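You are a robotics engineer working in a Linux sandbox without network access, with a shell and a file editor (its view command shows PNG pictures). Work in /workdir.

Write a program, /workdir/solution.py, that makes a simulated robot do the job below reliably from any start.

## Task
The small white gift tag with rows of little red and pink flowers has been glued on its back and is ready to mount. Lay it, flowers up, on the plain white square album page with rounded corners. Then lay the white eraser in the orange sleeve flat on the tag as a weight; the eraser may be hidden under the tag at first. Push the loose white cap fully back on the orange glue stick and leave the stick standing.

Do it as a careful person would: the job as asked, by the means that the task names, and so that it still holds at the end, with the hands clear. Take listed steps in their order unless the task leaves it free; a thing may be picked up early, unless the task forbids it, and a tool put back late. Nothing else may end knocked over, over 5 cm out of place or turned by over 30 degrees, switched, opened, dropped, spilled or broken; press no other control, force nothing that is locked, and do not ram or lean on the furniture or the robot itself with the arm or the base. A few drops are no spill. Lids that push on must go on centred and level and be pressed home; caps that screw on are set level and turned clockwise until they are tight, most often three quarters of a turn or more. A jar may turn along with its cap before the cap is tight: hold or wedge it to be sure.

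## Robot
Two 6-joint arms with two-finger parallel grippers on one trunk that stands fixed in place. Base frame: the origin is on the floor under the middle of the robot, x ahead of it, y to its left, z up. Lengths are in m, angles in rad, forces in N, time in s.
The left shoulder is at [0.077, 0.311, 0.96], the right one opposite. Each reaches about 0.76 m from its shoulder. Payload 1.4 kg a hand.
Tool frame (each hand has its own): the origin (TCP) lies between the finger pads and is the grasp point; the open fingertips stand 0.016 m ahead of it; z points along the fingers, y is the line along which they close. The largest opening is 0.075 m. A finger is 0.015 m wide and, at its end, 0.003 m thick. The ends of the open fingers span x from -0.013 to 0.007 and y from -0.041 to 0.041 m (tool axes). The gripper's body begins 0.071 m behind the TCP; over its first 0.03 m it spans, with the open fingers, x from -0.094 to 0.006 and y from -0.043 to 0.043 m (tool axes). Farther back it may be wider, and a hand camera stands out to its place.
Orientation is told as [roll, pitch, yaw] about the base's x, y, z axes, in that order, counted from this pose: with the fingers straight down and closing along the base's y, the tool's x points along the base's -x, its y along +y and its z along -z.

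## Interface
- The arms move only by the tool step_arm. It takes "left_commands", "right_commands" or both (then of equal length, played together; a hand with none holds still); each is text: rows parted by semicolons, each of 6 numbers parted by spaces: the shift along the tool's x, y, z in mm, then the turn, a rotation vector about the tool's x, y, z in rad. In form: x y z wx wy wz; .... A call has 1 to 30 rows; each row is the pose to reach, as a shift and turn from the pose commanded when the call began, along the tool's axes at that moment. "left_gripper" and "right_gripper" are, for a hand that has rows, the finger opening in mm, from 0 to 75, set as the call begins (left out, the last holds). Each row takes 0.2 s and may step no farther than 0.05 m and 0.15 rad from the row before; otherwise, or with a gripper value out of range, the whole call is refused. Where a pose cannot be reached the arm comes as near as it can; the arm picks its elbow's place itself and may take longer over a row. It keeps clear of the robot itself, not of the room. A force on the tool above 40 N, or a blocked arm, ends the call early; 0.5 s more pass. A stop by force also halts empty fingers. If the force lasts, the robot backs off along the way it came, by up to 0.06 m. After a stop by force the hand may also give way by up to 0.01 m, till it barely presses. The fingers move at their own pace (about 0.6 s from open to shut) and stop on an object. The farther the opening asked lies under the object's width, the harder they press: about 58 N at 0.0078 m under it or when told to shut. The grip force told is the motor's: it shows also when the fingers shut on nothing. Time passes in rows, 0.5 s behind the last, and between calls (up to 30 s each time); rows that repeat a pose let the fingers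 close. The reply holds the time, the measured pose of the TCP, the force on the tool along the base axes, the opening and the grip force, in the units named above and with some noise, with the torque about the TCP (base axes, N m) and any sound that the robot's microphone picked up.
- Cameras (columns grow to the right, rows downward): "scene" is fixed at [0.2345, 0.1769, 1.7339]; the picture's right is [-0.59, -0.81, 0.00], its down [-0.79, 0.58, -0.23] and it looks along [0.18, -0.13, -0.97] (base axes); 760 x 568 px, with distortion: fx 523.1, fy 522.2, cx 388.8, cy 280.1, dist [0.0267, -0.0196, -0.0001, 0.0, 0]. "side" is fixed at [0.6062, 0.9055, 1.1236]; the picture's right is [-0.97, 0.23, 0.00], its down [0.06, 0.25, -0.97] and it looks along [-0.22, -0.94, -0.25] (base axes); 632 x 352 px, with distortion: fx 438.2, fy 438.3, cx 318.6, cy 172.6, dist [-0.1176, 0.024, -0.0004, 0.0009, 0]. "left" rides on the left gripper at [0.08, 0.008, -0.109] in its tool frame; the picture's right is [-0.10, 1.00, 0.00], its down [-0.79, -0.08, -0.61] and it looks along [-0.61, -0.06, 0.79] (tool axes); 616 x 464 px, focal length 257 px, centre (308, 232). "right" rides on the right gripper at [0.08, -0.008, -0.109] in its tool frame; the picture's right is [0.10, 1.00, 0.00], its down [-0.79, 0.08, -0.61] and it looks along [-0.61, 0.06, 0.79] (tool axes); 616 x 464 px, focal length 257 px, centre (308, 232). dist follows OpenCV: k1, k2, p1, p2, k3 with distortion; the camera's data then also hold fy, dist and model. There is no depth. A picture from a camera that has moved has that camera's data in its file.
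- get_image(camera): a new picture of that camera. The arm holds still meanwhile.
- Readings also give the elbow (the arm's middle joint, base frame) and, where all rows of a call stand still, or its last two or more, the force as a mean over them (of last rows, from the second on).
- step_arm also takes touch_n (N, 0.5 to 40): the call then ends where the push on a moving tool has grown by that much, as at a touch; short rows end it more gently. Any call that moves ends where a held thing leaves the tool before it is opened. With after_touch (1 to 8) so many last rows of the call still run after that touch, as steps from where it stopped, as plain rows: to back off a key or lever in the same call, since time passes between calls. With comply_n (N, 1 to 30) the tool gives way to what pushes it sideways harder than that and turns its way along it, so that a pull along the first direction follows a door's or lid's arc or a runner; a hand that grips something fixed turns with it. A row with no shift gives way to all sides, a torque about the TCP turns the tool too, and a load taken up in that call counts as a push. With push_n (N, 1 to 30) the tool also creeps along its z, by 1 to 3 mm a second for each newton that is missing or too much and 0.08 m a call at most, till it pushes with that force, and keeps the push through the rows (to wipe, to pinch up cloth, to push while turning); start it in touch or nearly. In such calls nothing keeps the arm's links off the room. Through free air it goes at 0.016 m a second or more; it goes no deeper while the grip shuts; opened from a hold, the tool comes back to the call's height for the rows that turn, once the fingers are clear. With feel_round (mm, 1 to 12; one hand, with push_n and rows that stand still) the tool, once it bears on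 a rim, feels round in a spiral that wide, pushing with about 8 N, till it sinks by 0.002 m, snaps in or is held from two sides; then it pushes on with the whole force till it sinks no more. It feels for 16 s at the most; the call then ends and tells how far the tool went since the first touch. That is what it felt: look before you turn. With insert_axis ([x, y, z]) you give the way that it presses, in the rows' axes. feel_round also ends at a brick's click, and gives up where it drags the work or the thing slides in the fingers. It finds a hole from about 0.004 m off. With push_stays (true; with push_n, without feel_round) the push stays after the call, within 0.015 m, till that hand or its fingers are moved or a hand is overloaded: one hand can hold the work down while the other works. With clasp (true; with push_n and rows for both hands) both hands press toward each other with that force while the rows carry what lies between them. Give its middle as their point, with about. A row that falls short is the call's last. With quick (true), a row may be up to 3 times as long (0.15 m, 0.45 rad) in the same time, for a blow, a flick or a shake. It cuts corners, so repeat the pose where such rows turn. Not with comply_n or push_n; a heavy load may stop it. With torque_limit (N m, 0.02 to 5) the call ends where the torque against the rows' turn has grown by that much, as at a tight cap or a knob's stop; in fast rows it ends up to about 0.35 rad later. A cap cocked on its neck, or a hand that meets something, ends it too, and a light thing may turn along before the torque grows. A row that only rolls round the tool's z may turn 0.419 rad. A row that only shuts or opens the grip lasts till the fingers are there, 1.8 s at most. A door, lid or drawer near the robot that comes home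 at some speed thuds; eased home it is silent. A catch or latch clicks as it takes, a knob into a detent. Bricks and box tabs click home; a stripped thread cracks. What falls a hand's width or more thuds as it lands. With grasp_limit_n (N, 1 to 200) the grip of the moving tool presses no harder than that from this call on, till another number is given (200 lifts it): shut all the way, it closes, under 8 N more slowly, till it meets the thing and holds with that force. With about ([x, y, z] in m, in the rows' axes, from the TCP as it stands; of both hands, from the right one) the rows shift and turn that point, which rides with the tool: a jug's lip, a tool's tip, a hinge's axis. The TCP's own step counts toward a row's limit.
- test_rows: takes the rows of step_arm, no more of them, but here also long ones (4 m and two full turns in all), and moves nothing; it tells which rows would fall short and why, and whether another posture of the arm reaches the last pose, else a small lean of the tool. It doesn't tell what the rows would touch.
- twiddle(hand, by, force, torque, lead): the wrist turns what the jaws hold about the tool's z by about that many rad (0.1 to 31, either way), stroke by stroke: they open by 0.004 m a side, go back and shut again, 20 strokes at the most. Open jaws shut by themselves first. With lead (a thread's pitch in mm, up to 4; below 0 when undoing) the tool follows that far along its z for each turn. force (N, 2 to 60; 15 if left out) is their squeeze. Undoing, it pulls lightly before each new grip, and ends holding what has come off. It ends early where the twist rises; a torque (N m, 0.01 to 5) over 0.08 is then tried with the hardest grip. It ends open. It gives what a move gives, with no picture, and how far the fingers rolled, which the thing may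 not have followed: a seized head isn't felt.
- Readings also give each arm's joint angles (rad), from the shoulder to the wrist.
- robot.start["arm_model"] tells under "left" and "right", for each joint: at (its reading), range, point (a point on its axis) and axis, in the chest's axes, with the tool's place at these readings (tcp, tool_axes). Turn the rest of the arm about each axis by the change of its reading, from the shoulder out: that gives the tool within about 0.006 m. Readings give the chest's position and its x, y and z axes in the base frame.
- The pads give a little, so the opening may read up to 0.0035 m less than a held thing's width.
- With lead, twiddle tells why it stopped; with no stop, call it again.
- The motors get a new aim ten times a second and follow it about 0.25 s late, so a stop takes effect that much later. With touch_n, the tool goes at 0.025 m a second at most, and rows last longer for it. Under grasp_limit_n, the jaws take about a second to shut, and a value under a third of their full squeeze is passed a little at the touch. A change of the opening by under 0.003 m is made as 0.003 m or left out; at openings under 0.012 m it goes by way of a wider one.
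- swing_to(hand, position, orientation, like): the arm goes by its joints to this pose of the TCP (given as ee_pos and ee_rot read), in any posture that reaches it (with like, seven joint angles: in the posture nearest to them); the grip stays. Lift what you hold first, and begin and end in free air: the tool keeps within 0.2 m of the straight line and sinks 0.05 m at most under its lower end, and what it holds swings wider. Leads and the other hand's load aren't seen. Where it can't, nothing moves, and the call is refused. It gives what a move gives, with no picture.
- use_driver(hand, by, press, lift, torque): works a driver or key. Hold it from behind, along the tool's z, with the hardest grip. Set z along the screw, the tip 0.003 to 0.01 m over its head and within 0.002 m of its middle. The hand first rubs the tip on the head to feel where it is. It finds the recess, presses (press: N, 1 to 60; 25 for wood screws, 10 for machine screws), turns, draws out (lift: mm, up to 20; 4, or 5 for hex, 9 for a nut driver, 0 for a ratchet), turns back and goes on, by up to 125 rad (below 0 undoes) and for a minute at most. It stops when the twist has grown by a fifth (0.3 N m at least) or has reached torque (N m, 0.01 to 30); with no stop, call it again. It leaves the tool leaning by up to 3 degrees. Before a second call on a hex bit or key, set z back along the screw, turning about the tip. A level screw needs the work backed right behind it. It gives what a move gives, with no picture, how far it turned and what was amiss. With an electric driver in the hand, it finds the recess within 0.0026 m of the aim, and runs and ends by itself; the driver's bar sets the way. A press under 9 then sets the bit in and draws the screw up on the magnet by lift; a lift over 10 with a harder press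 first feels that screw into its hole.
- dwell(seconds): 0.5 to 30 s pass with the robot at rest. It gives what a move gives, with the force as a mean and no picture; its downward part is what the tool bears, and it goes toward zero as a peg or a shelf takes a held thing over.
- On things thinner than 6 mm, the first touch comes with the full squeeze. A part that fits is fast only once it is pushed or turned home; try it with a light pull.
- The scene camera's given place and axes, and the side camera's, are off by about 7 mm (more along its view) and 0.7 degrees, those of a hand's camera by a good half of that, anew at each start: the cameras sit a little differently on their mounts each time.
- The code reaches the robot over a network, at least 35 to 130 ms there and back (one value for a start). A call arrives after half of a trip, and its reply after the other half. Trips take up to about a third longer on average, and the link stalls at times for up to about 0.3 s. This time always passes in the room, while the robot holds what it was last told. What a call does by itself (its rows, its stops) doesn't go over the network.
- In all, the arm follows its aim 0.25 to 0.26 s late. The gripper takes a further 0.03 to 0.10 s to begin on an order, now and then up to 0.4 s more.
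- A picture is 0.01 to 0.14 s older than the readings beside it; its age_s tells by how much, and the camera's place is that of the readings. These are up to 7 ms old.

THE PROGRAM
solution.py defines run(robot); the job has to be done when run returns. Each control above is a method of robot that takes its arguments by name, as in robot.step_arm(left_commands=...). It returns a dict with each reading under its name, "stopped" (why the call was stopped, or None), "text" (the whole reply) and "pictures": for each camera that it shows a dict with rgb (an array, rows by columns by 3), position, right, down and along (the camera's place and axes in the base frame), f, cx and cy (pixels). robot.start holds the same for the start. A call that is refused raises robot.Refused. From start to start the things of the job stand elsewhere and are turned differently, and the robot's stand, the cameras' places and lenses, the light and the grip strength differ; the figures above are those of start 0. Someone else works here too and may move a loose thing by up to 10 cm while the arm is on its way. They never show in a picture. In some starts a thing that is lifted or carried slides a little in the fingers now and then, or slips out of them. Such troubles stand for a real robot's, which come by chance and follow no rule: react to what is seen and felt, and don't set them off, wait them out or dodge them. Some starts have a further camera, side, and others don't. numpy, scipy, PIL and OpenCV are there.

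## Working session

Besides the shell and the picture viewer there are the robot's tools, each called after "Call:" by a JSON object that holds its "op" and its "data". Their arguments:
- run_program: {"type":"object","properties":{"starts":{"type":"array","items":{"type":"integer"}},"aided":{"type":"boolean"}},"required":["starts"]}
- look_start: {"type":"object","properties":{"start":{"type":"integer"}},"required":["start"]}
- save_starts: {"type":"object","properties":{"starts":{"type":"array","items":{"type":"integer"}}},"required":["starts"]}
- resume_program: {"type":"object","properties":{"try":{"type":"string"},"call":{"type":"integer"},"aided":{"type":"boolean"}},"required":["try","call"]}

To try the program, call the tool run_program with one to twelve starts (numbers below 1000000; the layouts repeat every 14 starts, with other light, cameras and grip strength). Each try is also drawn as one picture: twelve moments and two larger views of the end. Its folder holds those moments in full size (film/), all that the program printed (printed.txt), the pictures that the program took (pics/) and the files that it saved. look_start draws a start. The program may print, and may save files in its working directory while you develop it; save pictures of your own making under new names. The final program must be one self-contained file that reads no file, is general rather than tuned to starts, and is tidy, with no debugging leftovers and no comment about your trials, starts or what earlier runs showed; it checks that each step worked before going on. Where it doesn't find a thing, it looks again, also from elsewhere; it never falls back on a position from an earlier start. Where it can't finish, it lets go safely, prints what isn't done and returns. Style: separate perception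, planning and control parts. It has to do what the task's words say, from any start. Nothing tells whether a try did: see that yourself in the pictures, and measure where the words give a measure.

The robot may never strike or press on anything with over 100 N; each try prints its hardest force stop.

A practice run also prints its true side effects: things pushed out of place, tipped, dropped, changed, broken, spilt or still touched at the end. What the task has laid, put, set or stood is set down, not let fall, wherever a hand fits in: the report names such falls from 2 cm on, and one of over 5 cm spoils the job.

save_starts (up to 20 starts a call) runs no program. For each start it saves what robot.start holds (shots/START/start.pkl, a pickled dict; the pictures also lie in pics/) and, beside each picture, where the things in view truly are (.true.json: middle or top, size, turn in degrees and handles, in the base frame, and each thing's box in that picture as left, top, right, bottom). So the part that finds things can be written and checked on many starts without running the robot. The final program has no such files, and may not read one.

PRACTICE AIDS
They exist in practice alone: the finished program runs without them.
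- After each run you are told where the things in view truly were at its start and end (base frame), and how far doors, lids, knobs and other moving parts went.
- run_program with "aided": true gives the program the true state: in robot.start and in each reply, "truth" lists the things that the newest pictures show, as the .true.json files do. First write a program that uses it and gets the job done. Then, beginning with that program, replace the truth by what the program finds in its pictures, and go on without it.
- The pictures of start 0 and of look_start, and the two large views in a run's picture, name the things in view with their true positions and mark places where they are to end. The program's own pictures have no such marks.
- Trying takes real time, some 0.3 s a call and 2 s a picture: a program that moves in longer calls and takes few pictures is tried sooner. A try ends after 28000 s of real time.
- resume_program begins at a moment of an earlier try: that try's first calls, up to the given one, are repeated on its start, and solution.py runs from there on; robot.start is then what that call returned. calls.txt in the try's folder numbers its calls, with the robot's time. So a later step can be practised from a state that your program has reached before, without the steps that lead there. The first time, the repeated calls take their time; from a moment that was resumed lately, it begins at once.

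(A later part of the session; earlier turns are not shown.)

Call:
{"op": "run_program", "data": {"starts": [4,7,8,9,10,11,12,13], "aided": true}}

```text
start 4: the program ran to its end; ended at 205 s after 171 calls; force stops 0; side effects: none; picture: runs/031_start4/film.png
truly, at the start (base frame, m): floral tag middle [0.499, 0.21, 0.772], turned -90.0 degrees; album page middle [0.586, -0.077, 0.76], turned -80.0 degrees; eraser middle [0.5, 0.21, 0.766], turned -90.0 degrees; glue stick middle [0.453, -0.326, 0.803], turned -100.0 degrees; glue core middle [0.453, -0.326, 0.823], slid to -0.0 (shut 0.0, open 0.012); glue stick cap middle [0.44, -0.2, 0.777], turned -90.0 degrees; glue stick knob middle [0.453, -0.326, 0.764], turned to -0.0 degrees (shut 0.0, open 720.0); plain gift tag middle [0.683, 0.415, 0.76], turned 121.0 degrees
truly, at the end (base frame, m): floral tag middle [0.588, -0.078, 0.76], turned -92.0 degrees; album page middle [0.586, -0.077, 0.761], turned -80.0 degrees; eraser middle [0.5, 0.21, 0.766], turned -90.0 degrees; glue stick middle [0.452, -0.326, 0.803], turned -100.0 degrees; glue stick cap middle [0.452, -0.326, 0.841], turned -111.0 degrees; glue core middle [0.452, -0.326, 0.823], slid to 0.0 (shut 0.0, open 0.012); glue stick knob middle [0.452, -0.326, 0.764], turned to 0.0 degrees (shut 0.0, open 720.0)
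truly, parts that move: glue core slides from 0 (shut) to 12 (open) mm: -0 at the start, -0 to -0 on the way, 0 at the end; glue stick knob turns from 0 (shut) to 720 (open) degrees: -0 at the start, -0 to -0 on the way, 0 at the end; clip jaw turns from 0 (shut) to 32 (open) degrees: 2 at the start, 2 to 2 on the way, 2 at the end; tag end turns from 0 (shut) to 80 (open) degrees: 0 at the start, 0 to 0 on the way, 0 at the end; tin lid turns from 0 (shut) to 115 (open) degrees: -0 at the start, -0 to -0 on the way, -0 at the end; booklet cover turns from 0 (shut) to 178 (open) degrees: -0 at the start, -0 to -0 on the way, -0 at the end; tag end turns from 0 (shut) to 80 (open) degrees: 0 at the start, 0 to 0 on the way, 0 at the end; tag end turns from 0 (shut) to 80 (open) degrees: -0 at the start, -0 to -0 on the way, -0 at the end
Not done: laying the tag on the page, because the floral tag is no longer in its place.
Not done: laying the eraser on the tag, because the tag is not on the page.

start 7: the program ran to its end; ended at 218 s after 200 calls; force stops 0; side effects: glue stick/cap tipped; picture: runs/031_start7/film.png
truly, at the start (base frame, m): floral tag middle [0.499, 0.21, 0.772], turned -90.0 degrees; album page middle [0.446, 0.028, 0.76], turned 34.0 degrees; eraser middle [0.5, 0.21, 0.766], turned -90.0 degrees; glue stick middle [0.515, -0.344, 0.803], turned -141.0 degrees; glue stick cap middle [0.44, -0.2, 0.777], turned -90.0 degrees; glue core middle [0.515, -0.344, 0.823], slid to -0.0 (shut 0.0, open 0.012); glue stick knob middle [0.515, -0.344, 0.764], turned to -0.0 degrees (shut 0.0, open 720.0)
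truly, at the end (base frame, m): floral tag middle [0.446, 0.026, 0.761], turned -148.0 degrees; album page middle [0.446, 0.027, 0.76], turned 34.0 degrees; eraser middle [0.442, 0.025, 0.767], turned -147.0 degrees; glue stick middle [0.515, -0.344, 0.803], turned -141.0 degrees; glue stick cap middle [0.419, -0.317, 0.773], turned -106.0 degrees; glue core middle [0.515, -0.344, 0.823], slid to 0.0 (shut 0.0, open 0.012); glue stick knob middle [0.515, -0.344, 0.764], turned to 0.0 degrees (shut 0.0, open 720.0)
truly, parts that move: glue core slides from 0 (shut) to 12 (open) mm: -0 at the start, -0 to -0 on the way, 0 at the end; glue stick knob turns from 0 (shut) to 720 (open) degrees: -0 at the start, -0 to -0 on the way, 0 at the end; tag end turns from 0 (shut) to 80 (open) degrees: 0 at the start, 0 to 0 on the way, 0 at the end; clip jaw turns from 0 (shut) to 32 (open) degrees: 2 at the start, 2 to 2 on the way, 2 at the end; tin lid turns from 0 (shut) to 115 (open) degrees: -0 at the start, -0 to -0 on the way, -0 at the end; tag end turns from 0 (shut) to 80 (open) degrees: 0 at the start, 0 to 0 on the way, 0 at the end; tag end turns from 0 (shut) to 80 (open) degrees: 0 at the start, 0 to 0 on the way, -0 at the end; booklet cover turns from 0 (shut) to 178 (open) degrees: -0 at the start, -0 to -0 on the way, -0 at the end

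start 8: the program ran to its end; ended at 152 s after 131 calls; force stops 0; side effects: none; picture: runs/031_start8/film.png
truly, at the start (base frame, m): floral tag middle [0.549, 0.21, 0.772], turned -90.0 degrees; album page middle [0.571, 0.095, 0.76], turned 118.0 degrees; eraser middle [0.55, 0.21, 0.766], turned -90.0 degrees; glue stick middle [0.464, -0.254, 0.803], turned 128.0 degrees; glue core middle [0.464, -0.254, 0.823], slid to -0.0 (shut 0.0, open 0.012); glue stick knob middle [0.464, -0.254, 0.764], turned to -0.0 degrees (shut 0.0, open 720.0); glue stick cap middle [0.49, -0.2, 0.777], turned -90.0 degrees
truly, at the end (base frame, m): floral tag middle [0.575, 0.098, 0.761], turned -64.0 degrees; album page middle [0.571, 0.095, 0.76], turned 118.0 degrees; eraser middle [0.575, 0.098, 0.767], turned -62.0 degrees; glue stick middle [0.464, -0.254, 0.803], turned 128.0 degrees; glue core middle [0.464, -0.254, 0.823], slid to -0.0 (shut 0.0, open 0.012); glue stick knob middle [0.464, -0.254, 0.764], turned to -0.0 degrees (shut 0.0, open 720.0); glue stick cap middle [0.49, -0.2, 0.777], turned -90.0 degrees
truly, parts that move: glue core slides from 0 (shut) to 12 (open) mm: -0 at the start, -0 to -0 on the way, -0 at the end; glue stick knob turns from 0 (shut) to 720 (open) degrees: -0 at the start, -0 to -0 on the way, -0 at the end; clip jaw turns from 0 (shut) to 32 (open) degrees: 2 at the start, 2 to 2 on the way, 2 at the end; tag end turns from 0 (shut) to 80 (open) degrees: 0 at the start, 0 to 0 on the way, 0 at the end; tin lid turns from 0 (shut) to 115 (open) degrees: -0 at the start, -0 to -0 on the way, -0 at the end; booklet cover turns from 0 (shut) to 178 (open) degrees: -0 at the start, -0 to -0 on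 the way, -0 at the end; tag end turns from 0 (shut) to 80 (open) degrees: -0 at the start, -0 to -0 on the way, -0 at the end; tag end turns from 0 (shut) to 80 (open) degrees: -0 at the start, -0 to -0 on the way, -0 at the end
Not done: pushing the cap on the glue stick, because the cap is no longer in its place.

start 9: the program ran to its end; ended at 112 s after 101 calls; force stops 0; side effects: none; picture: runs/031_start9/film.png
truly, at the start (base frame, m): floral tag middle [0.449, 0.26, 0.772], turned -90.0 degrees; album page middle [0.499, 0.016, 0.76], turned 67.0 degrees; eraser middle [0.45, 0.26, 0.766], turned -90.0 degrees; glue stick middle [0.445, -0.126, 0.803], turned -148.0 degrees; glue core middle [0.445, -0.126, 0.823], slid to -0.0 (shut 0.0, open 0.012); glue stick cap middle [0.39, -0.15, 0.777], turned -90.0 degrees; glue stick knob middle [0.445, -0.126, 0.764], turned to -0.0 degrees (shut 0.0, open 720.0); plain gift tag middle [0.633, 0.465, 0.76], turned 121.0 degrees; tag end middle [0.656, 0.479, 0.76], turned to 0.0 degrees (shut 0.0, open 80.0)
truly, at the end (base frame, m): floral tag middle [0.5, 0.014, 0.761], turned -115.0 degrees; album page middle [0.5, 0.016, 0.76], turned 67.0 degrees; eraser middle [0.496, 0.015, 0.767], turned -113.0 degrees; glue stick middle [0.444, -0.126, 0.803], turned -147.0 degrees; glue stick cap middle [0.444, -0.126, 0.841], turned -89.0 degrees; glue core middle [0.444, -0.126, 0.823], slid to 0.0 (shut 0.0, open 0.012); rubber stamp middle [0.65, -0.46, 0.792], turned -80.0 degrees; glue stick knob middle [0.444, -0.126, 0.764], turned to 0.0 degrees (shut 0.0, open 720.0)
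truly, parts that move: glue core slides from 0 (shut) to 12 (open) mm: -0 at the start, -0 to -0 on the way, 0 at the end; glue stick knob turns from 0 (shut) to 720 (open) degrees: -0 at the start, -0 to 0.1 on the way, 0 at the end; tag end turns from 0 (shut) to 80 (open) degrees: 0 at the start, 0 to 0 on the way, 0 at the end; clip jaw turns from 0 (shut) to 32 (open) degrees: 2 at the start, 2 to 2 on the way, 2 at the end; tag end turns from 0 (shut) to 80 (open) degrees: 0 at the start, 0 to 0 on the way, 0 at the end; tin lid turns from 0 (shut) to 115 (open) degrees: -0 at the start, -0 to -0 on the way, -0 at the end; booklet cover turns from 0 (shut) to 178 (open) degrees: -0 at the start, -0 to -0 on the way, -0 at the end; tag end turns from 0 (shut) to 80 (open) degrees: -0 at the start, -0 to -0 on the way, -0 at the end

start 10: the program ran to its end; ended at 111 s after 99 calls; force stops 0; side effects: none; picture: runs/031_start10/film.png
truly, at the start (base frame, m): floral tag middle [0.499, 0.21, 0.772], turned -90.0 degrees; album page middle [0.482, -0.049, 0.76], turned 90.0 degrees; eraser middle [0.5, 0.21, 0.766], turned -90.0 degrees; glue stick middle [0.491, -0.258, 0.803], turned -103.0 degrees; glue core middle [0.491, -0.258, 0.823], slid to -0.0 (shut 0.0, open 0.012); glue stick cap middle [0.44, -0.2, 0.777], turned -90.0 degrees; glue stick knob middle [0.491, -0.258, 0.764], turned to -0.0 degrees (shut 0.0, open 720.0)
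truly, at the end (base frame, m): floral tag middle [0.49, -0.05, 0.761], turned -91.0 degrees; album page middle [0.489, -0.049, 0.76], turned 90.0 degrees; eraser middle [0.487, -0.053, 0.767], turned -91.0 degrees; glue stick middle [0.49, -0.258, 0.803], turned -103.0 degrees; glue stick cap middle [0.49, -0.258, 0.841], turned -100.0 degrees; glue core middle [0.49, -0.258, 0.823], slid to 0.0 (shut 0.0, open 0.012); glue stick knob middle [0.49, -0.258, 0.764], turned to 0.1 degrees (shut 0.0, open 720.0)
truly, parts that move: glue core slides from 0 (shut) to 12 (open) mm: -0 at the start, -0 to -0 on the way, 0 at the end; glue stick knob turns from 0 (shut) to 720 (open) degrees: -0 at the start, -0 to 0.1 on the way, 0.1 at the end; tag end turns from 0 (shut) to 80 (open) degrees: 0 at the start, 0 to 0 on the way, 0 at the end; clip jaw turns from 0 (shut) to 32 (open) degrees: 2 at the start, 2 to 2 on the way, 2 at the end; tin lid turns from 0 (shut) to 115 (open) degrees: -0 at the start, -0 to -0 on the way, -0 at the end; booklet cover turns from 0 (shut) to 178 (open) degrees: -0 at the start, -0 to -0 on the way, -0 at the end; tag end turns from 0 (shut) to 80 (open) degrees: -0 at the start, -0 to -0 on the way, -0 at the end; tag end turns from 0 (shut) to 80 (open) degrees: 0 at the start, 0 to 0 on the way, 0 at the end

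start 11: the program ran to its end; ended at 129 s after 115 calls; force stops 0; side effects: none; picture: runs/031_start11/film.png
truly, at the start (base frame, m): floral tag middle [0.499, 0.21, 0.772], turned -90.0 degrees; album page middle [0.523, 0.034, 0.76], turned -85.0 degrees; eraser middle [0.5, 0.21, 0.766], turned -90.0 degrees; glue stick middle [0.622, -0.227, 0.803], turned 18.0 degrees; glue stick cap middle [0.44, -0.2, 0.777], turned -90.0 degrees; glue core middle [0.622, -0.227, 0.823], slid to -0.0 (shut 0.0, open 0.012); glue stick knob middle [0.622, -0.227, 0.764], turned to -0.0 degrees (shut 0.0, open 720.0)
truly, at the end (base frame, m): floral tag middle [0.525, 0.036, 0.761], turned -84.0 degrees; album page middle [0.523, 0.034, 0.76], turned -85.0 degrees; eraser middle [0.526, 0.032, 0.767], turned -85.0 degrees; glue stick middle [0.621, -0.227, 0.803], turned 17.0 degrees
truly, parts that move: glue core slides from 0 (shut) to 12 (open) mm: -0 at the start, -0 to -0 on the way, 0 at the end; glue stick knob turns from 0 (shut) to 720 (open) degrees: -0 at the start, -0 to 0.1 on the way, 0.1 at the end; clip jaw turns from 0 (shut) to 32 (open) degrees: 2 at the start, 2 to 2 on the way, 2 at the end; tag end turns from 0 (shut) to 80 (open) degrees: 0 at the start, 0 to 0 on the way, 0 at the end; tin lid turns from 0 (shut) to 115 (open) degrees: -0 at the start, -0 to -0 on the way, -0 at the end; booklet cover turns from 0 (shut) to 178 (open) degrees: -0 at the start, -0 to -0 on the way, -0 at the end; tag end turns from 0 (shut) to 80 (open) degrees: -0 at the start, -0 to -0 on the way, -0 at the end; tag end turns from 0 (shut) to 80 (open) degrees: 0 at the start, 0 to 0 on the way, 0 at the end

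start 12: the program ran to its end; ended at 167 s after 134 calls; force stops 0; side effects: none; picture: runs/031_start12/film.png
truly, at the start (base frame, m): floral tag middle [0.549, 0.21, 0.772], turned -90.0 degrees; album page middle [0.674, -0.007, 0.76], turned -150.0 degrees; eraser middle [0.55, 0.21, 0.766], turned -90.0 degrees; glue stick middle [0.543, -0.143, 0.803], turned -72.0 degrees; glue stick cap middle [0.49, -0.2, 0.777], turned -90.0 degrees; glue core middle [0.543, -0.143, 0.823], slid to -0.0 (shut 0.0, open 0.012); glue stick knob middle [0.543, -0.143, 0.764], turned to -0.0 degrees (shut 0.0, open 720.0)
truly, at the end (base frame, m): floral tag middle [0.676, -0.002, 0.761], turned -137.0 degrees; album page middle [0.676, -0.009, 0.76], turned -149.0 degrees; eraser middle [0.672, -0.004, 0.767], turned -124.0 degrees; glue stick middle [0.538, -0.144, 0.803], turned -71.0 degrees; glue stick cap middle [0.538, -0.144, 0.841], turned -89.0 degrees
truly, parts that move: glue core slides from 0 (shut) to 12 (open) mm: -0 at the start, -0 to -0 on the way, 0 at the end; glue stick knob turns from 0 (shut) to 720 (open) degrees: -0 at the start, -0 to 0.1 on the way, 0 at the end; clip jaw turns from 0 (shut) to 32 (open) degrees: 2 at the start, 2 to 2 on the way, 2 at the end; tag end turns from 0 (shut) to 80 (open) degrees: 0 at the start, 0 to 0 on the way, 0 at the end; tin lid turns from 0 (shut) to 115 (open) degrees: -0 at the start, -0 to -0 on the way, -0 at the end; booklet cover turns from 0 (shut) to 178 (open) degrees: -0 at the start, -0 to -0 on the way, -0 at the end; tag end turns from 0 (shut) to 80 (open) degrees: -0 at the start, -0 to -0 on the way, -0 at the end; tag end turns from 0 (shut) to 80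 (open) degrees: 0 at the start, 0 to 0 on the way, -0 at the end

start 13: the program ran to its end; ended at 126 s after 114 calls; force stops 0; side effects: none; picture: runs/031_start13/film.png
truly, at the start (base frame, m): floral tag middle [0.499, 0.21, 0.772], turned -90.0 degrees; album page middle [0.559, 0.062, 0.76], turned -159.0 degrees; eraser middle [0.5, 0.21, 0.766], turned -90.0 degrees; glue stick middle [0.61, -0.207, 0.803], turned -128.0 degrees; glue stick cap middle [0.44, -0.2, 0.777], turned -90.0 degrees; glue core middle [0.61, -0.207, 0.823], slid to -0.0 (shut 0.0, open 0.012); glue stick knob middle [0.61, -0.207, 0.764], turned to -0.0 degrees (shut 0.0, open 720.0)
truly, at the end (base frame, m): floral tag middle [0.565, 0.061, 0.761], turned -70.0 degrees; album page middle [0.564, 0.061, 0.76], turned -159.0 degrees; eraser middle [0.571, 0.058, 0.767], turned -71.0 degrees; glue stick middle [0.61, -0.207, 0.803], turned -128.0 degrees
truly, parts that move: glue core slides from 0 (shut) to 12 (open) mm: -0 at the start, -0 to -0 on the way, 0 at the end; glue stick knob turns from 0 (shut) to 720 (open) degrees: -0 at the start, -0 to 0.1 on the way, 0.1 at the end; tag end turns from 0 (shut) to 80 (open) degrees: 0 at the start, 0 to 0 on the way, 0 at the end; clip jaw turns from 0 (shut) to 32 (open) degrees: 2 at the start, 2 to 2 on the way, 2 at the end; tin lid turns from 0 (shut) to 115 (open) degrees: -0 at the start, -0 to -0 on the way, -0 at the end; booklet cover turns from 0 (shut) to 178 (open) degrees: -0 at the start, -0 to -0 on the way, -0 at the end; tag end turns from 0 (shut) to 80 (open) degrees: -0 at the start, -0 to -0 on the way, -0 at the end; tag end turns from 0 (shut) to 80 (open)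 degrees: 0 at the start, 0 to 0 on the way, 0 at the end
```

```bash
cd /workdir; ls; wc -l src/* dev/*.py; cat mk.sh; cat dev/rs.sh
```

```text
__pycache__
crops.py
dev
mk.sh
mont.py
pics
plot.py
runs
shots
solution.py
src
src_v1
start0
summ.py
v
   101 src/00_geometry.py
   228 src/10_vision.py
   147 src/20_shapes.py
   245 src/30_finding.py
    63 src/40_kinematics.py
   155 src/50_planning.py
   178 src/60_control.py
   426 src/70_job.py
    34 dev/b1.py
    19 dev/b2.py
    31 dev/b3.py
    16 dev/b4.py
    12 dev/b5.py
    19 dev/bundle.py
    25 dev/capcommon.py
    33 dev/common.py
    18 dev/e1.py
    13 dev/e10.py
    29 dev/e11.py
     9 dev/e12.py
    18 dev/e13.py
    43 dev/e14.py
    15 dev/e15.py
    87 dev/e16.py
    20 dev/e17.py
    65 dev/e18.py
    17 dev/e2.py
     7 dev/e3.py
    16 dev/e4.py
    18 dev/e5.py
    26 dev/e6.py
    12 dev/e7.py
    32 dev/e8.py
    40 dev/e9.py
    83 dev/fingfit.py
    43 dev/hooks.py
    39 dev/kin.py
    39 dev/lib.py
    36 dev/load.py
     8 dev/show.py
     3 dev/sub.py
    23 dev/t1.py
    17 dev/t10.py
    10 dev/t11.py
    11 dev/t12.py
    11 dev/t13.py
    13 dev/t14.py
    13 dev/t15.py
    15 dev/t16.py
    19 dev/t2.py
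    15 dev/t3.py
    19 dev/t4.py
    29 dev/t5.py
     5 dev/t6.py
    26 dev/t7.py
    28 dev/t8.py
     9 dev/t9.py
     8 dev/v1.py
  2739 total
#!/bin/bash
# usage: mk.sh [experiment.py]   development build with logging hooks
cd /workdir; cat src/[0-9]*.py dev/hooks.py ${1:+dev/common.py} $1 > solution.py; python3 -m py_compile solution.py
#!/bin/bash
# results of a run
cd /workdir; for d in $(ls -d runs/$1_start* | sort -t t -k3 -n); do echo "== $d"; grep -vE "${2:-^  }" $d/res.txt | sed 's/array//g' | cut -c1-230; grep -h Traceback -A12 $d/printed.txt | tail -4; done
```

```bash
cd /workdir; cat src/70_job.py
```

```text
# ======================================================================================
# The job
# ======================================================================================

class Scene:
    """Where the things were seen last, and the ways to look for them."""

    def __init__(self, robot):
        self.robot, self.places = robot, {}

    def survey(self, *kinds):
        """Notes where the scene camera shows these things."""
        picture = snap(self.robot, "scene")
        view = View(picture)
        keep(view, picture)  # DEV
        for kind in kinds:
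            sighting = locate(view, kind)
            if sighting:
                self.places[kind] = kind.grounded(view, sighting.pose)
        return view

    def likely_places(self, arm, kind):
        """Places to look for a thing, from the likeliest to a sweep over the arm's side."""
        if kind in self.places:
            yield self.places.pop(kind)
        if arm.load is None:
            arm.park()
        view, base = self.survey(kind), arm.kinematics.base
        if kind in self.places:
            yield self.places.pop(kind)
        yield from sorted(kind.hints(view), key=lambda hint: level_distance(hint[:3, 3], base))[:3]
        for reach, angle in product((0.40, 0.54), (0, 25, -20, 45)):
            toward_middle = heading(-np.sign(base[1]) * angle * DEG)
            yield flat_pose(base * [1, 1, 0] + reach * toward_middle + kind.height * UP)

    def note(self, arm, kind, sighting):
        self.places[kind] = arm.level_by(sighting.pose, kind.height, kind.levels)
        return self.places[kind]

    def seek(self, arm, kind):
        """Finds a thing with the hand's camera from above and gives its pose."""
        for place in self.likely_places(arm, kind):
            for _ in range(2):
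                arm.travel(self.planner(arm).looking(place))
                sighting = locate(arm.look(), kind, place)
                if not sighting:
                    break
                aimed_at, place = place, self.note(arm, kind, sighting)
                if level_distance(aimed_at[:3, 3], place[:3, 3]) < 0.06:
                    return place
        raise Trouble(f"the {kind.name} is not to be seen")

    def recall(self, arm, kind):
        return self.places[kind] if kind in self.places else self.seek(arm, kind)

    def track(self, arm, kind, view=None, leeway=0.015):
        """Measures a thing anew from close by and makes sure that it has stayed in place."""
        expected, view = self.places[kind], view or arm.look()
        sighting = locate_near(view, kind, expected, 25) or locate(view, kind) or confirm(view, kind, expected)
        if not sighting:
            del self.places[kind]
            raise Trouble(f"the {kind.name} is no longer in its place")
        pose = self.note(arm, kind, sighting)
        say("  track", kind.name, step_between(expected, pose) * np.repeat([1e3, 57.3], 3))  # DEV
        if level_distance(pose[:3, 3], expected[:3, 3]) > leeway:
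            raise Trouble(f"the {kind.name} has moved")
        return pose

    def planner(self, arm):
        standing = [(STICK_KIND, NECK_TOP)] + [(CAP_KIND, CAP_HEIGHT)] * (arm.side == "left")
        return Planner(arm.kinematics, [(self.places[kind][:3, 3], height)
                                        for kind, height in standing if kind in self.places])


class Step:
    """One step of the job. It looks, acts and checks, and raises Trouble in order to be tried again."""

    TRIES = 6

    def __init__(self, scene, arm):
        self.scene, self.arm = scene, arm

    def carry_out(self):
        """Tries till the step has worked, and tells whether it has."""
        for count in range(1, self.TRIES + 1):
            try:
                self.attempt()
                return True
            except (Trouble, self.arm.robot.Refused) as trouble:
                reason = trouble
                res("TROUBLE", reason, true_all(self.arm.robot))  # DEV
            with suppress(Trouble, self.arm.robot.Refused):
                self.back_off(count)
        print(f"Not done: {self.aim}, because {reason}.")
        return False

    def back_off(self, count):
        """Gets clear after this many failures; every other time it starts over with an empty hand."""
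        self.arm.move(shifted(self.arm.pose, 0.02 * UP), pace=0.005)
        if self.arm.load is not None and count % 2 == 0:
            self.put_back()

    def put_back(self):
        self.arm.climb()
        self.arm.move(self.arm.aloft(self.arm.source), shifted(self.arm.source, 0.02 * UP))
        self.arm.move(self.arm.source, pace=0.004)
        self.release()

    def grasp(self, thing, width, force):
        """Shuts the fingers on the thing that stands between them at this pose."""
        arm = self.arm
        load, source = inverse(arm.pose) @ thing, arm.pose
        load[1, 3] = 0
        arm.grip(0, 6, grasp_limit_n=force)
        if abs(arm.opening - width) > 6 * MM:
            arm.grip(self.opening)
            raise Trouble("the fingers have missed")
        arm.load, arm.source = load, source

    def release(self):
        self.arm.load = None
        self.arm.grip(self.opening, 4)
        self.arm.move(shifted(self.arm.pose, 0.05 * UP), pace=0.008, hold=1)

    def look_past_load(self, shape, hull):
        """Measures how the load sits in the hand by now, and gives the view with it left out."""
        arm = self.arm
        if arm.opening < 8 * MM:
            arm.load = None
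            raise Trouble("the load has slipped out of the fingers")
        view = arm.look()
        old = arm.load  # DEV
        arm.load = locate_held(view, shape, arm.pose, arm.load)
        change = step_between(old, arm.load) * np.repeat([1e3, 57.3], 3)  # DEV
        if abs(change).max() > 2.5: res("SLID", change)  # DEV
        view.hide(apply(arm.pose @ arm.load, hull), 2)
        return view


class TagStep(Step):
    aim = "laying the tag on the page"

    def __init__(self, scene, arm):
        super().__init__(scene, arm)
        self.yaw = None     # how the tag was turned when it was let go
        self.laid = None    # its pose on the page, shifted from the page's middle

    def attempt(self):
        if self.arm.load is None:
            if self.yaw is not None and self.lies_on_page():
                return
            self.scene.survey(TAG_KIND, PAGE_KIND, STICK_KIND, CAP_KIND)
            self.take()
        self.lay()
        if not self.lies_on_page():
            raise Trouble("the tag does not lie on the page")

    def take(self):
        """Slips one finger under the edge that overhangs the eraser, lifts it and pinches."""
        scene, arm = self.scene, self.arm
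        tag = scene.seek(arm, TAG_KIND)
        scene.places[ERASER_KIND] = flat_pose([*tag[:2, 3], TABLE], yaw_of(tag) + np.pi / 2)
        arm.grip(TAG_OPENING, 1)
        arm.travel(scene.planner(arm).tag_pick(tag).tip_at(tag[:3, 3], -42, 30))
        tag = scene.track(arm, TAG_KIND, leeway=0.025)
        pinch = scene.planner(arm).tag_pick(tag)
        arm.settle(pinch.tip_at(tag[:3, 3], -36, 4.5), (1.5 * MM, 1.2 * MM))
        tag = scene.track(arm, TAG_KIND)
        arm.settle(pinch.tip_at(tag[:3, 3], -34, 4.5), (1.5 * MM, 1.0 * MM))
        arm.move(pinch.tip_at(tag[:3, 3], -15, 4.5), pace=0.004)
        arm.move(pinch.tip_at(tag[:3, 3], -15, 10), pace=0.003)
        arm.move(shifted(arm.pose, 8 * MM * UP), pace=0.003, hold=2, opening=0, grasp_limit_n=10)
        source = arm.pose
        arm.move(shifted(arm.pose, 25 * MM * UP), pace=0.006, hold=1)
        if not card_shows(arm.look(), arm.pose):
            raise Trouble("the tag is not between the fingers")
        arm.load, arm.source, self.twist = np.eye(4), source, yaw_of(scene.places.pop(TAG_KIND)) - pinch.yaw

    def page(self, leeway):
        view = self.arm.look()
        view.hide(apply(self.arm.pose, PINCHED_TAG), 2)
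        return self.scene.track(self.arm, PAGE_KIND, view, leeway)

    def lay(self):
        """Sets the tag's far edge on the page, opens, and draws the lower finger out from under it."""
        scene, arm = self.scene, self.arm
        scene.survey(PAGE_KIND)
        page = scene.recall(arm, PAGE_KIND)
        pinch = scene.planner(arm).tag_lay(page, arm.pose)
        arm.move(shifted(pinch.laying(page, 25), -0.02 * pinch.ahead), hold=1)
        page = self.page(0.04)
        pinch = scene.planner(arm).tag_lay(page, arm.pose)
        arm.move(pinch.laying(page, 9), pace=0.006, hold=1)
        page = self.page(0.015)
        arm.settle(pinch.laying(page), (1.5 * MM, 1.5 * MM), (0, 0, FINGERTIP))
        arm.load, self.yaw = None, pinch.yaw + self.twist
        arm.grip(8 * MM, 3)
        arm.move(pinch.lowering(page, 14 * DEG, TAG_OPENING), pinch.tip_at(page[:3, 3], -38, 11),
                 pace=0.003, opening=TAG_OPENING)
        arm.move(pinch.tip_at(page[:3, 3], -46, 40))

    def lies_on_page(self):
        self.arm.grip(75 * MM, 1)
        page = self.scene.seek(self.arm, PAGE_KIND)
        tag = locate_flowers(self.arm.look(), page, self.yaw)
        if tag is None or level_distance(tag[:3, 3], page[:3, 3]) > 0.018:
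            return False
        self.laid = shifted(tag, -page[:3, 3])
        res("tag on page", self.laid[:2, 3] / MM, round(wrapped(yaw_of(tag) - yaw_of(page), np.pi / 2) / DEG), true_offset(self.arm.robot, "floral tag", "album page"))  # DEV
        return True

    def back_off(self, count):
        """The tag is given up only in the end, since it is hard to take again."""
        super().back_off(count if count == self.TRIES else 1)

    def release(self):
        self.arm.load = None
        self.arm.grip(TAG_OPENING, 3)
        self.arm.move(shifted(self.arm.pose, -0.025 * unit(self.arm.pose[:3, 2] * [1, 1, 0])), pace=0.004)


class EraserStep(Step):
    aim, opening = "laying the eraser on the tag", 75 * MM

    def __init__(self, scene, arm, laid_tag):
        super().__init__(scene, arm)
        self.laid_tag = laid_tag

    def tag(self):
        return shifted(self.laid_tag, self.scene.recall(self.arm, PAGE_KIND)[:3, 3])

    def attempt(self):
        if self.arm.load is None:
            self.take()
        self.lay()
        self.inspect()

    def take(self):
        scene, arm, tip = self.scene, self.arm, (0, 0, FINGERTIP)
        arm.grip(self.opening, 1)
        tag, eraser = self.tag(), scene.seek(arm, ERASER_KIND)
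        arm.move(scene.planner(arm).eraser_pick(eraser, tag).at(eraser[:3, 3], 0, 50), hold=1)
        eraser = scene.track(arm, ERASER_KIND)
        taking = scene.planner(arm).eraser_pick(eraser, tag)
        arm.settle(taking.at(eraser[:3, 3], 2, 17, tip), (2 * MM, 3 * MM), tip)
        eraser = scene.track(arm, ERASER_KIND)
        arm.settle(taking.at(eraser[:3, 3], 2, 5.5, tip), (1.5 * MM, 1.2 * MM), tip)
        self.grasp(eraser, ERASER_LENGTH, 15)
        self.dip = taking.dip
        arm.move(shifted(arm.pose, 20 * MM * UP), pace=0.006, hold=1)
        self.look_past_load(SLEEVE, ERASER_CORNERS)

    def lay(self):
        scene, arm = self.scene, self.arm
        laying = scene.planner(arm).eraser_lay(self.tag(), self.dip)

        def over_tag(up):
            yaw = bearing(laying.rotation @ arm.load[:3, 0])
            return flat_pose(self.tag()[:3, 3] + up * MM * UP, yaw) @ inverse(arm.load)

        for up, pace, leeway in ((25, 0.012, 0.025), (10, 0.005, 0.015)):
            arm.move(over_tag(up), pace=pace, hold=1)
            scene.track(arm, PAGE_KIND, self.look_past_load(SLEEVE, ERASER_CORNERS), leeway)
            res("  eraser z", (apply(arm.pose @ arm.load, 6 * MM * UP) - scene.places[PAGE_KIND][:3, 3]) / MM, true_offset(arm.robot, "eraser", "album page")[1:2])  # DEV
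        arm.settle(over_tag(2), (1.5 * MM, 1.2 * MM), arm.load[:3, 3])
        scene.places[ERASER_KIND] = arm.pose @ arm.load
        self.release()

    def inspect(self):
        """Makes sure that the eraser lies flat in the middle of the tag."""
        view, believed = self.arm.look(), self.arm.pose
        weight = locate_near(view, WEIGHT_KIND, self.scene.places[ERASER_KIND], 45)
        if weight:
            view.hide(apply(weight.pose, ERASER_CORNERS))
            self.scene.track(self.arm, PAGE_KIND, view)
            place = apply(self.arm.pose @ inverse(believed), weight.position)
            res("eraser", (place - self.tag()[:3, 3]) / MM, true_offset(self.arm.robot, "eraser", "floral tag"))  # DEV
        if not weight or level_distance(place, self.tag()[:3, 3]) > 0.012:
            raise Trouble("the eraser does not lie on the tag")


class CapStep(Step):
    aim, opening = "pushing the cap on the glue stick", CAP_OPENING

    def __init__(self, scene, arm):
        super().__init__(scene, arm)
        self.engaged = False    # the cap is on the neck, so lifting it may lift the stick
        self.home = False

    def attempt(self):
        if not self.home:
            if self.arm.load is None:
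                self.take()
            if not self.engaged:
                self.hook()
            self.work_on()
            self.press_home()
        self.scene.seek(self.arm, CAPPED_KIND)

    def take(self):
        scene, arm = self.scene, self.arm
        arm.grip(self.opening, 1)
        scene.survey(STICK_KIND, CAP_KIND)
        stick, cap = scene.seek(arm, STICK_KIND), scene.seek(arm, CAP_KIND)
        taking = scene.planner(arm).cap_pick(cap, stick)
        arm.move(taking.at(cap[:3, 3], 0, 110), taking.at(cap[:3, 3], 0, 60), hold=1)
        arm.settle(taking.at(scene.track(arm, CAP_KIND)[:3, 3], -1.5, 28), (1.2 * MM, 2 * MM))
        cap = scene.track(arm, CAP_KIND, leeway=0.005)
        self.grasp(flat_pose(cap[:3, 3], taking.yaw), 2 * CAP_RADIUS, 30)
        self.dip = taking.dip
        self.look_past_load(CAP, CAP_HULL)

    @property
    def mouth(self):
        return self.arm.load[:3, 3]

    def cap_at(self, place, ahead=0, up=0, tilt=(0, 0)):
        """The tool pose with the cap's mouth this many mm from the place, and its left edge raised
        and its near edge dipped by so many degrees."""
        mouth = place + MM * (ahead * heading(self.yaw) + up * UP)
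        rotation = turn(UP * self.yaw) @ turn([tilt[0] * DEG, -tilt[1] * DEG, 0])
        return make_pose(mouth, rotation) @ inverse(self.arm.load)

    def neck(self, leeway):
        stick = self.scene.track(self.arm, STICK_KIND, self.look_past_load(CAP, CAP_HULL), leeway)
        return apply(stick, NECK_TOP * UP)

    def hook(self):
        """The cap fits too closely to be aimed on straight. Its near edge is dipped and drawn
        against the neck, which centres the stick, and then it is turned level."""
        arm, planner = self.arm, self.scene.planner(self.arm)
        stick = self.scene.recall(arm, STICK_KIND)
        if planner.capping_comfort(stick, self.dip) < 0:
            raise Trouble("the cap is not held so that it reaches the stick")
        self.yaw = planner.outward(stick)
        top = self.cap_at(apply(stick, NECK_TOP * UP), 0, 32)
        arm.move(shifted(arm.pose, max(0, top[2, 3] - arm.pose[2, 3] - 0.01) * UP), top, hold=1)
        arm.move(self.cap_at(self.neck(0.025), -7, 12, (0, HOOK_TILT)), pace=0.005, hold=1)
        for _ in range(5):
            neck = self.neck(0.015)
            goal = self.cap_at(neck, -7, 2, (0, HOOK_TILT))
            miss = (apply(goal, self.mouth) - apply(arm.pose, self.mouth)) @ turn(self.yaw * UP) / MM
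            res("  over neck", miss, true_offset(arm.robot, "glue stick cap", "glue stick")[1:2])  # DEV
            if np.all(np.abs(miss) < (3, 1.2, 1.5)):
                break
            arm.settle(goal, (1.5 * MM, 1 * MM), self.mouth, 3)
        arm.move(self.cap_at(neck, 4, 1.5, (0, HOOK_TILT)), pace=0.002)
        self.engaged = True
        arm.move(*(self.cap_at(neck, ahead, up, (0, tilt))
                   for ahead, up, tilt in ((4, -1.5, 15), (3, -3, 10), (1.5, -5, 5), (0, -6, 0))), pace=0.002)

    def depth(self):
        """How far the neck reaches into the held cap; notes where the stick's foot stands."""
        if self.arm.opening < 8 * MM:
            self.arm.load, self.engaged = None, False
            raise Trouble("the cap has slipped out of the fingers")
        cap = self.arm.pose @ self.arm.load
        neck = locate_neck(self.arm.look(), cap, self.scene.places[STICK_KIND][:3, 3])
        if neck is None:
            self.engaged = False
            raise Trouble("the stick is not to be seen under the cap")
        self.scene.places[STICK_KIND] = flat_pose([*apply(neck, -NECK_TOP * UP)[:2], TABLE])
        depth = (neck[:3, 3] - cap[:3, 3]) @ neck[:3, 2]
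        res("  depth %.1f" % (depth / MM), "tilt", turn(-self.yaw * UP) @ neck[:3, 2] / DEG * [1, 1, 0], self.arm.sounds, true_cap(self.arm.robot))  # DEV
        return depth

    def push(self, force, rock=0):
        """Pushes from right above the stick's foot, while the cap rocks round by so many degrees."""
        above_foot = np.r_[self.scene.places[STICK_KIND][:2, 3], apply(self.arm.pose, self.mouth)[2]]
        tilts = [rock * heading(angle * DEG)[:2] for angle in range(0, 361, 30)] if rock else []
        self.arm.press([self.cap_at(above_foot, tilt=tilt) for tilt in [(0, 0), *tilts, (0, 0)]], self.mouth, force)

    def work_on(self):
        """Works the cap over the neck with a light push. If it won't go, it is lifted off."""
        self.arm.sounds = ""
        self.depth()
        for force, rock in ((2.5, 0), (3.5, 0), (3, 5), (4, 7), (6, 0), (4, 7)):
            self.push(force, rock)
            if self.depth() > 5 * MM:
                return
        self.push(0)
        resting = self.arm.pose
        self.arm.move(shifted(resting, 10 * MM * UP), pace=0.003)
        self.engaged = self.depth() > -4 * MM
        if self.engaged:
            self.arm.move(resting, pace=0.003)
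        raise Trouble("the cap does not go over the neck")

    def press_home(self):
        """Pushes harder step by step till the cap snaps home."""
        for force in (5, 9, 12, 15, 18, 21):
            self.push(force)
            depth = self.depth()
            if "snap" in self.arm.sounds:
                break
        self.push(force / 2)
        self.depth()
        self.push(0.5)
        if "snap" not in self.arm.sounds and depth < SEATED_DEPTH - 1 * MM:
            raise Trouble("the cap does not go home")
        self.scene.places[CAPPED_KIND] = self.scene.places.pop(STICK_KIND)
        self.home, self.engaged = True, False
        self.release()

    def back_off(self, count):
        if not self.engaged:
            super().back_off(count)
        elif count == self.TRIES:
            self.push(0.5)
            self.release()


def run(robot):
    scene, left, right = Scene(robot), Arm(robot, "left"), Arm(robot, "right")
    right.park()
    tag_step = TagStep(scene, left)
    if tag_step.carry_out():
        EraserStep(scene, left, tag_step.laid).carry_out()
    else:
        print(f"Not done: {EraserStep.aim}, because the tag is not on the page.")
    left.park()
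    CapStep(scene, right).carry_out()
    right.park()
    scene.survey()  # DEV
    res("END", true_all(robot))  # DEV
```

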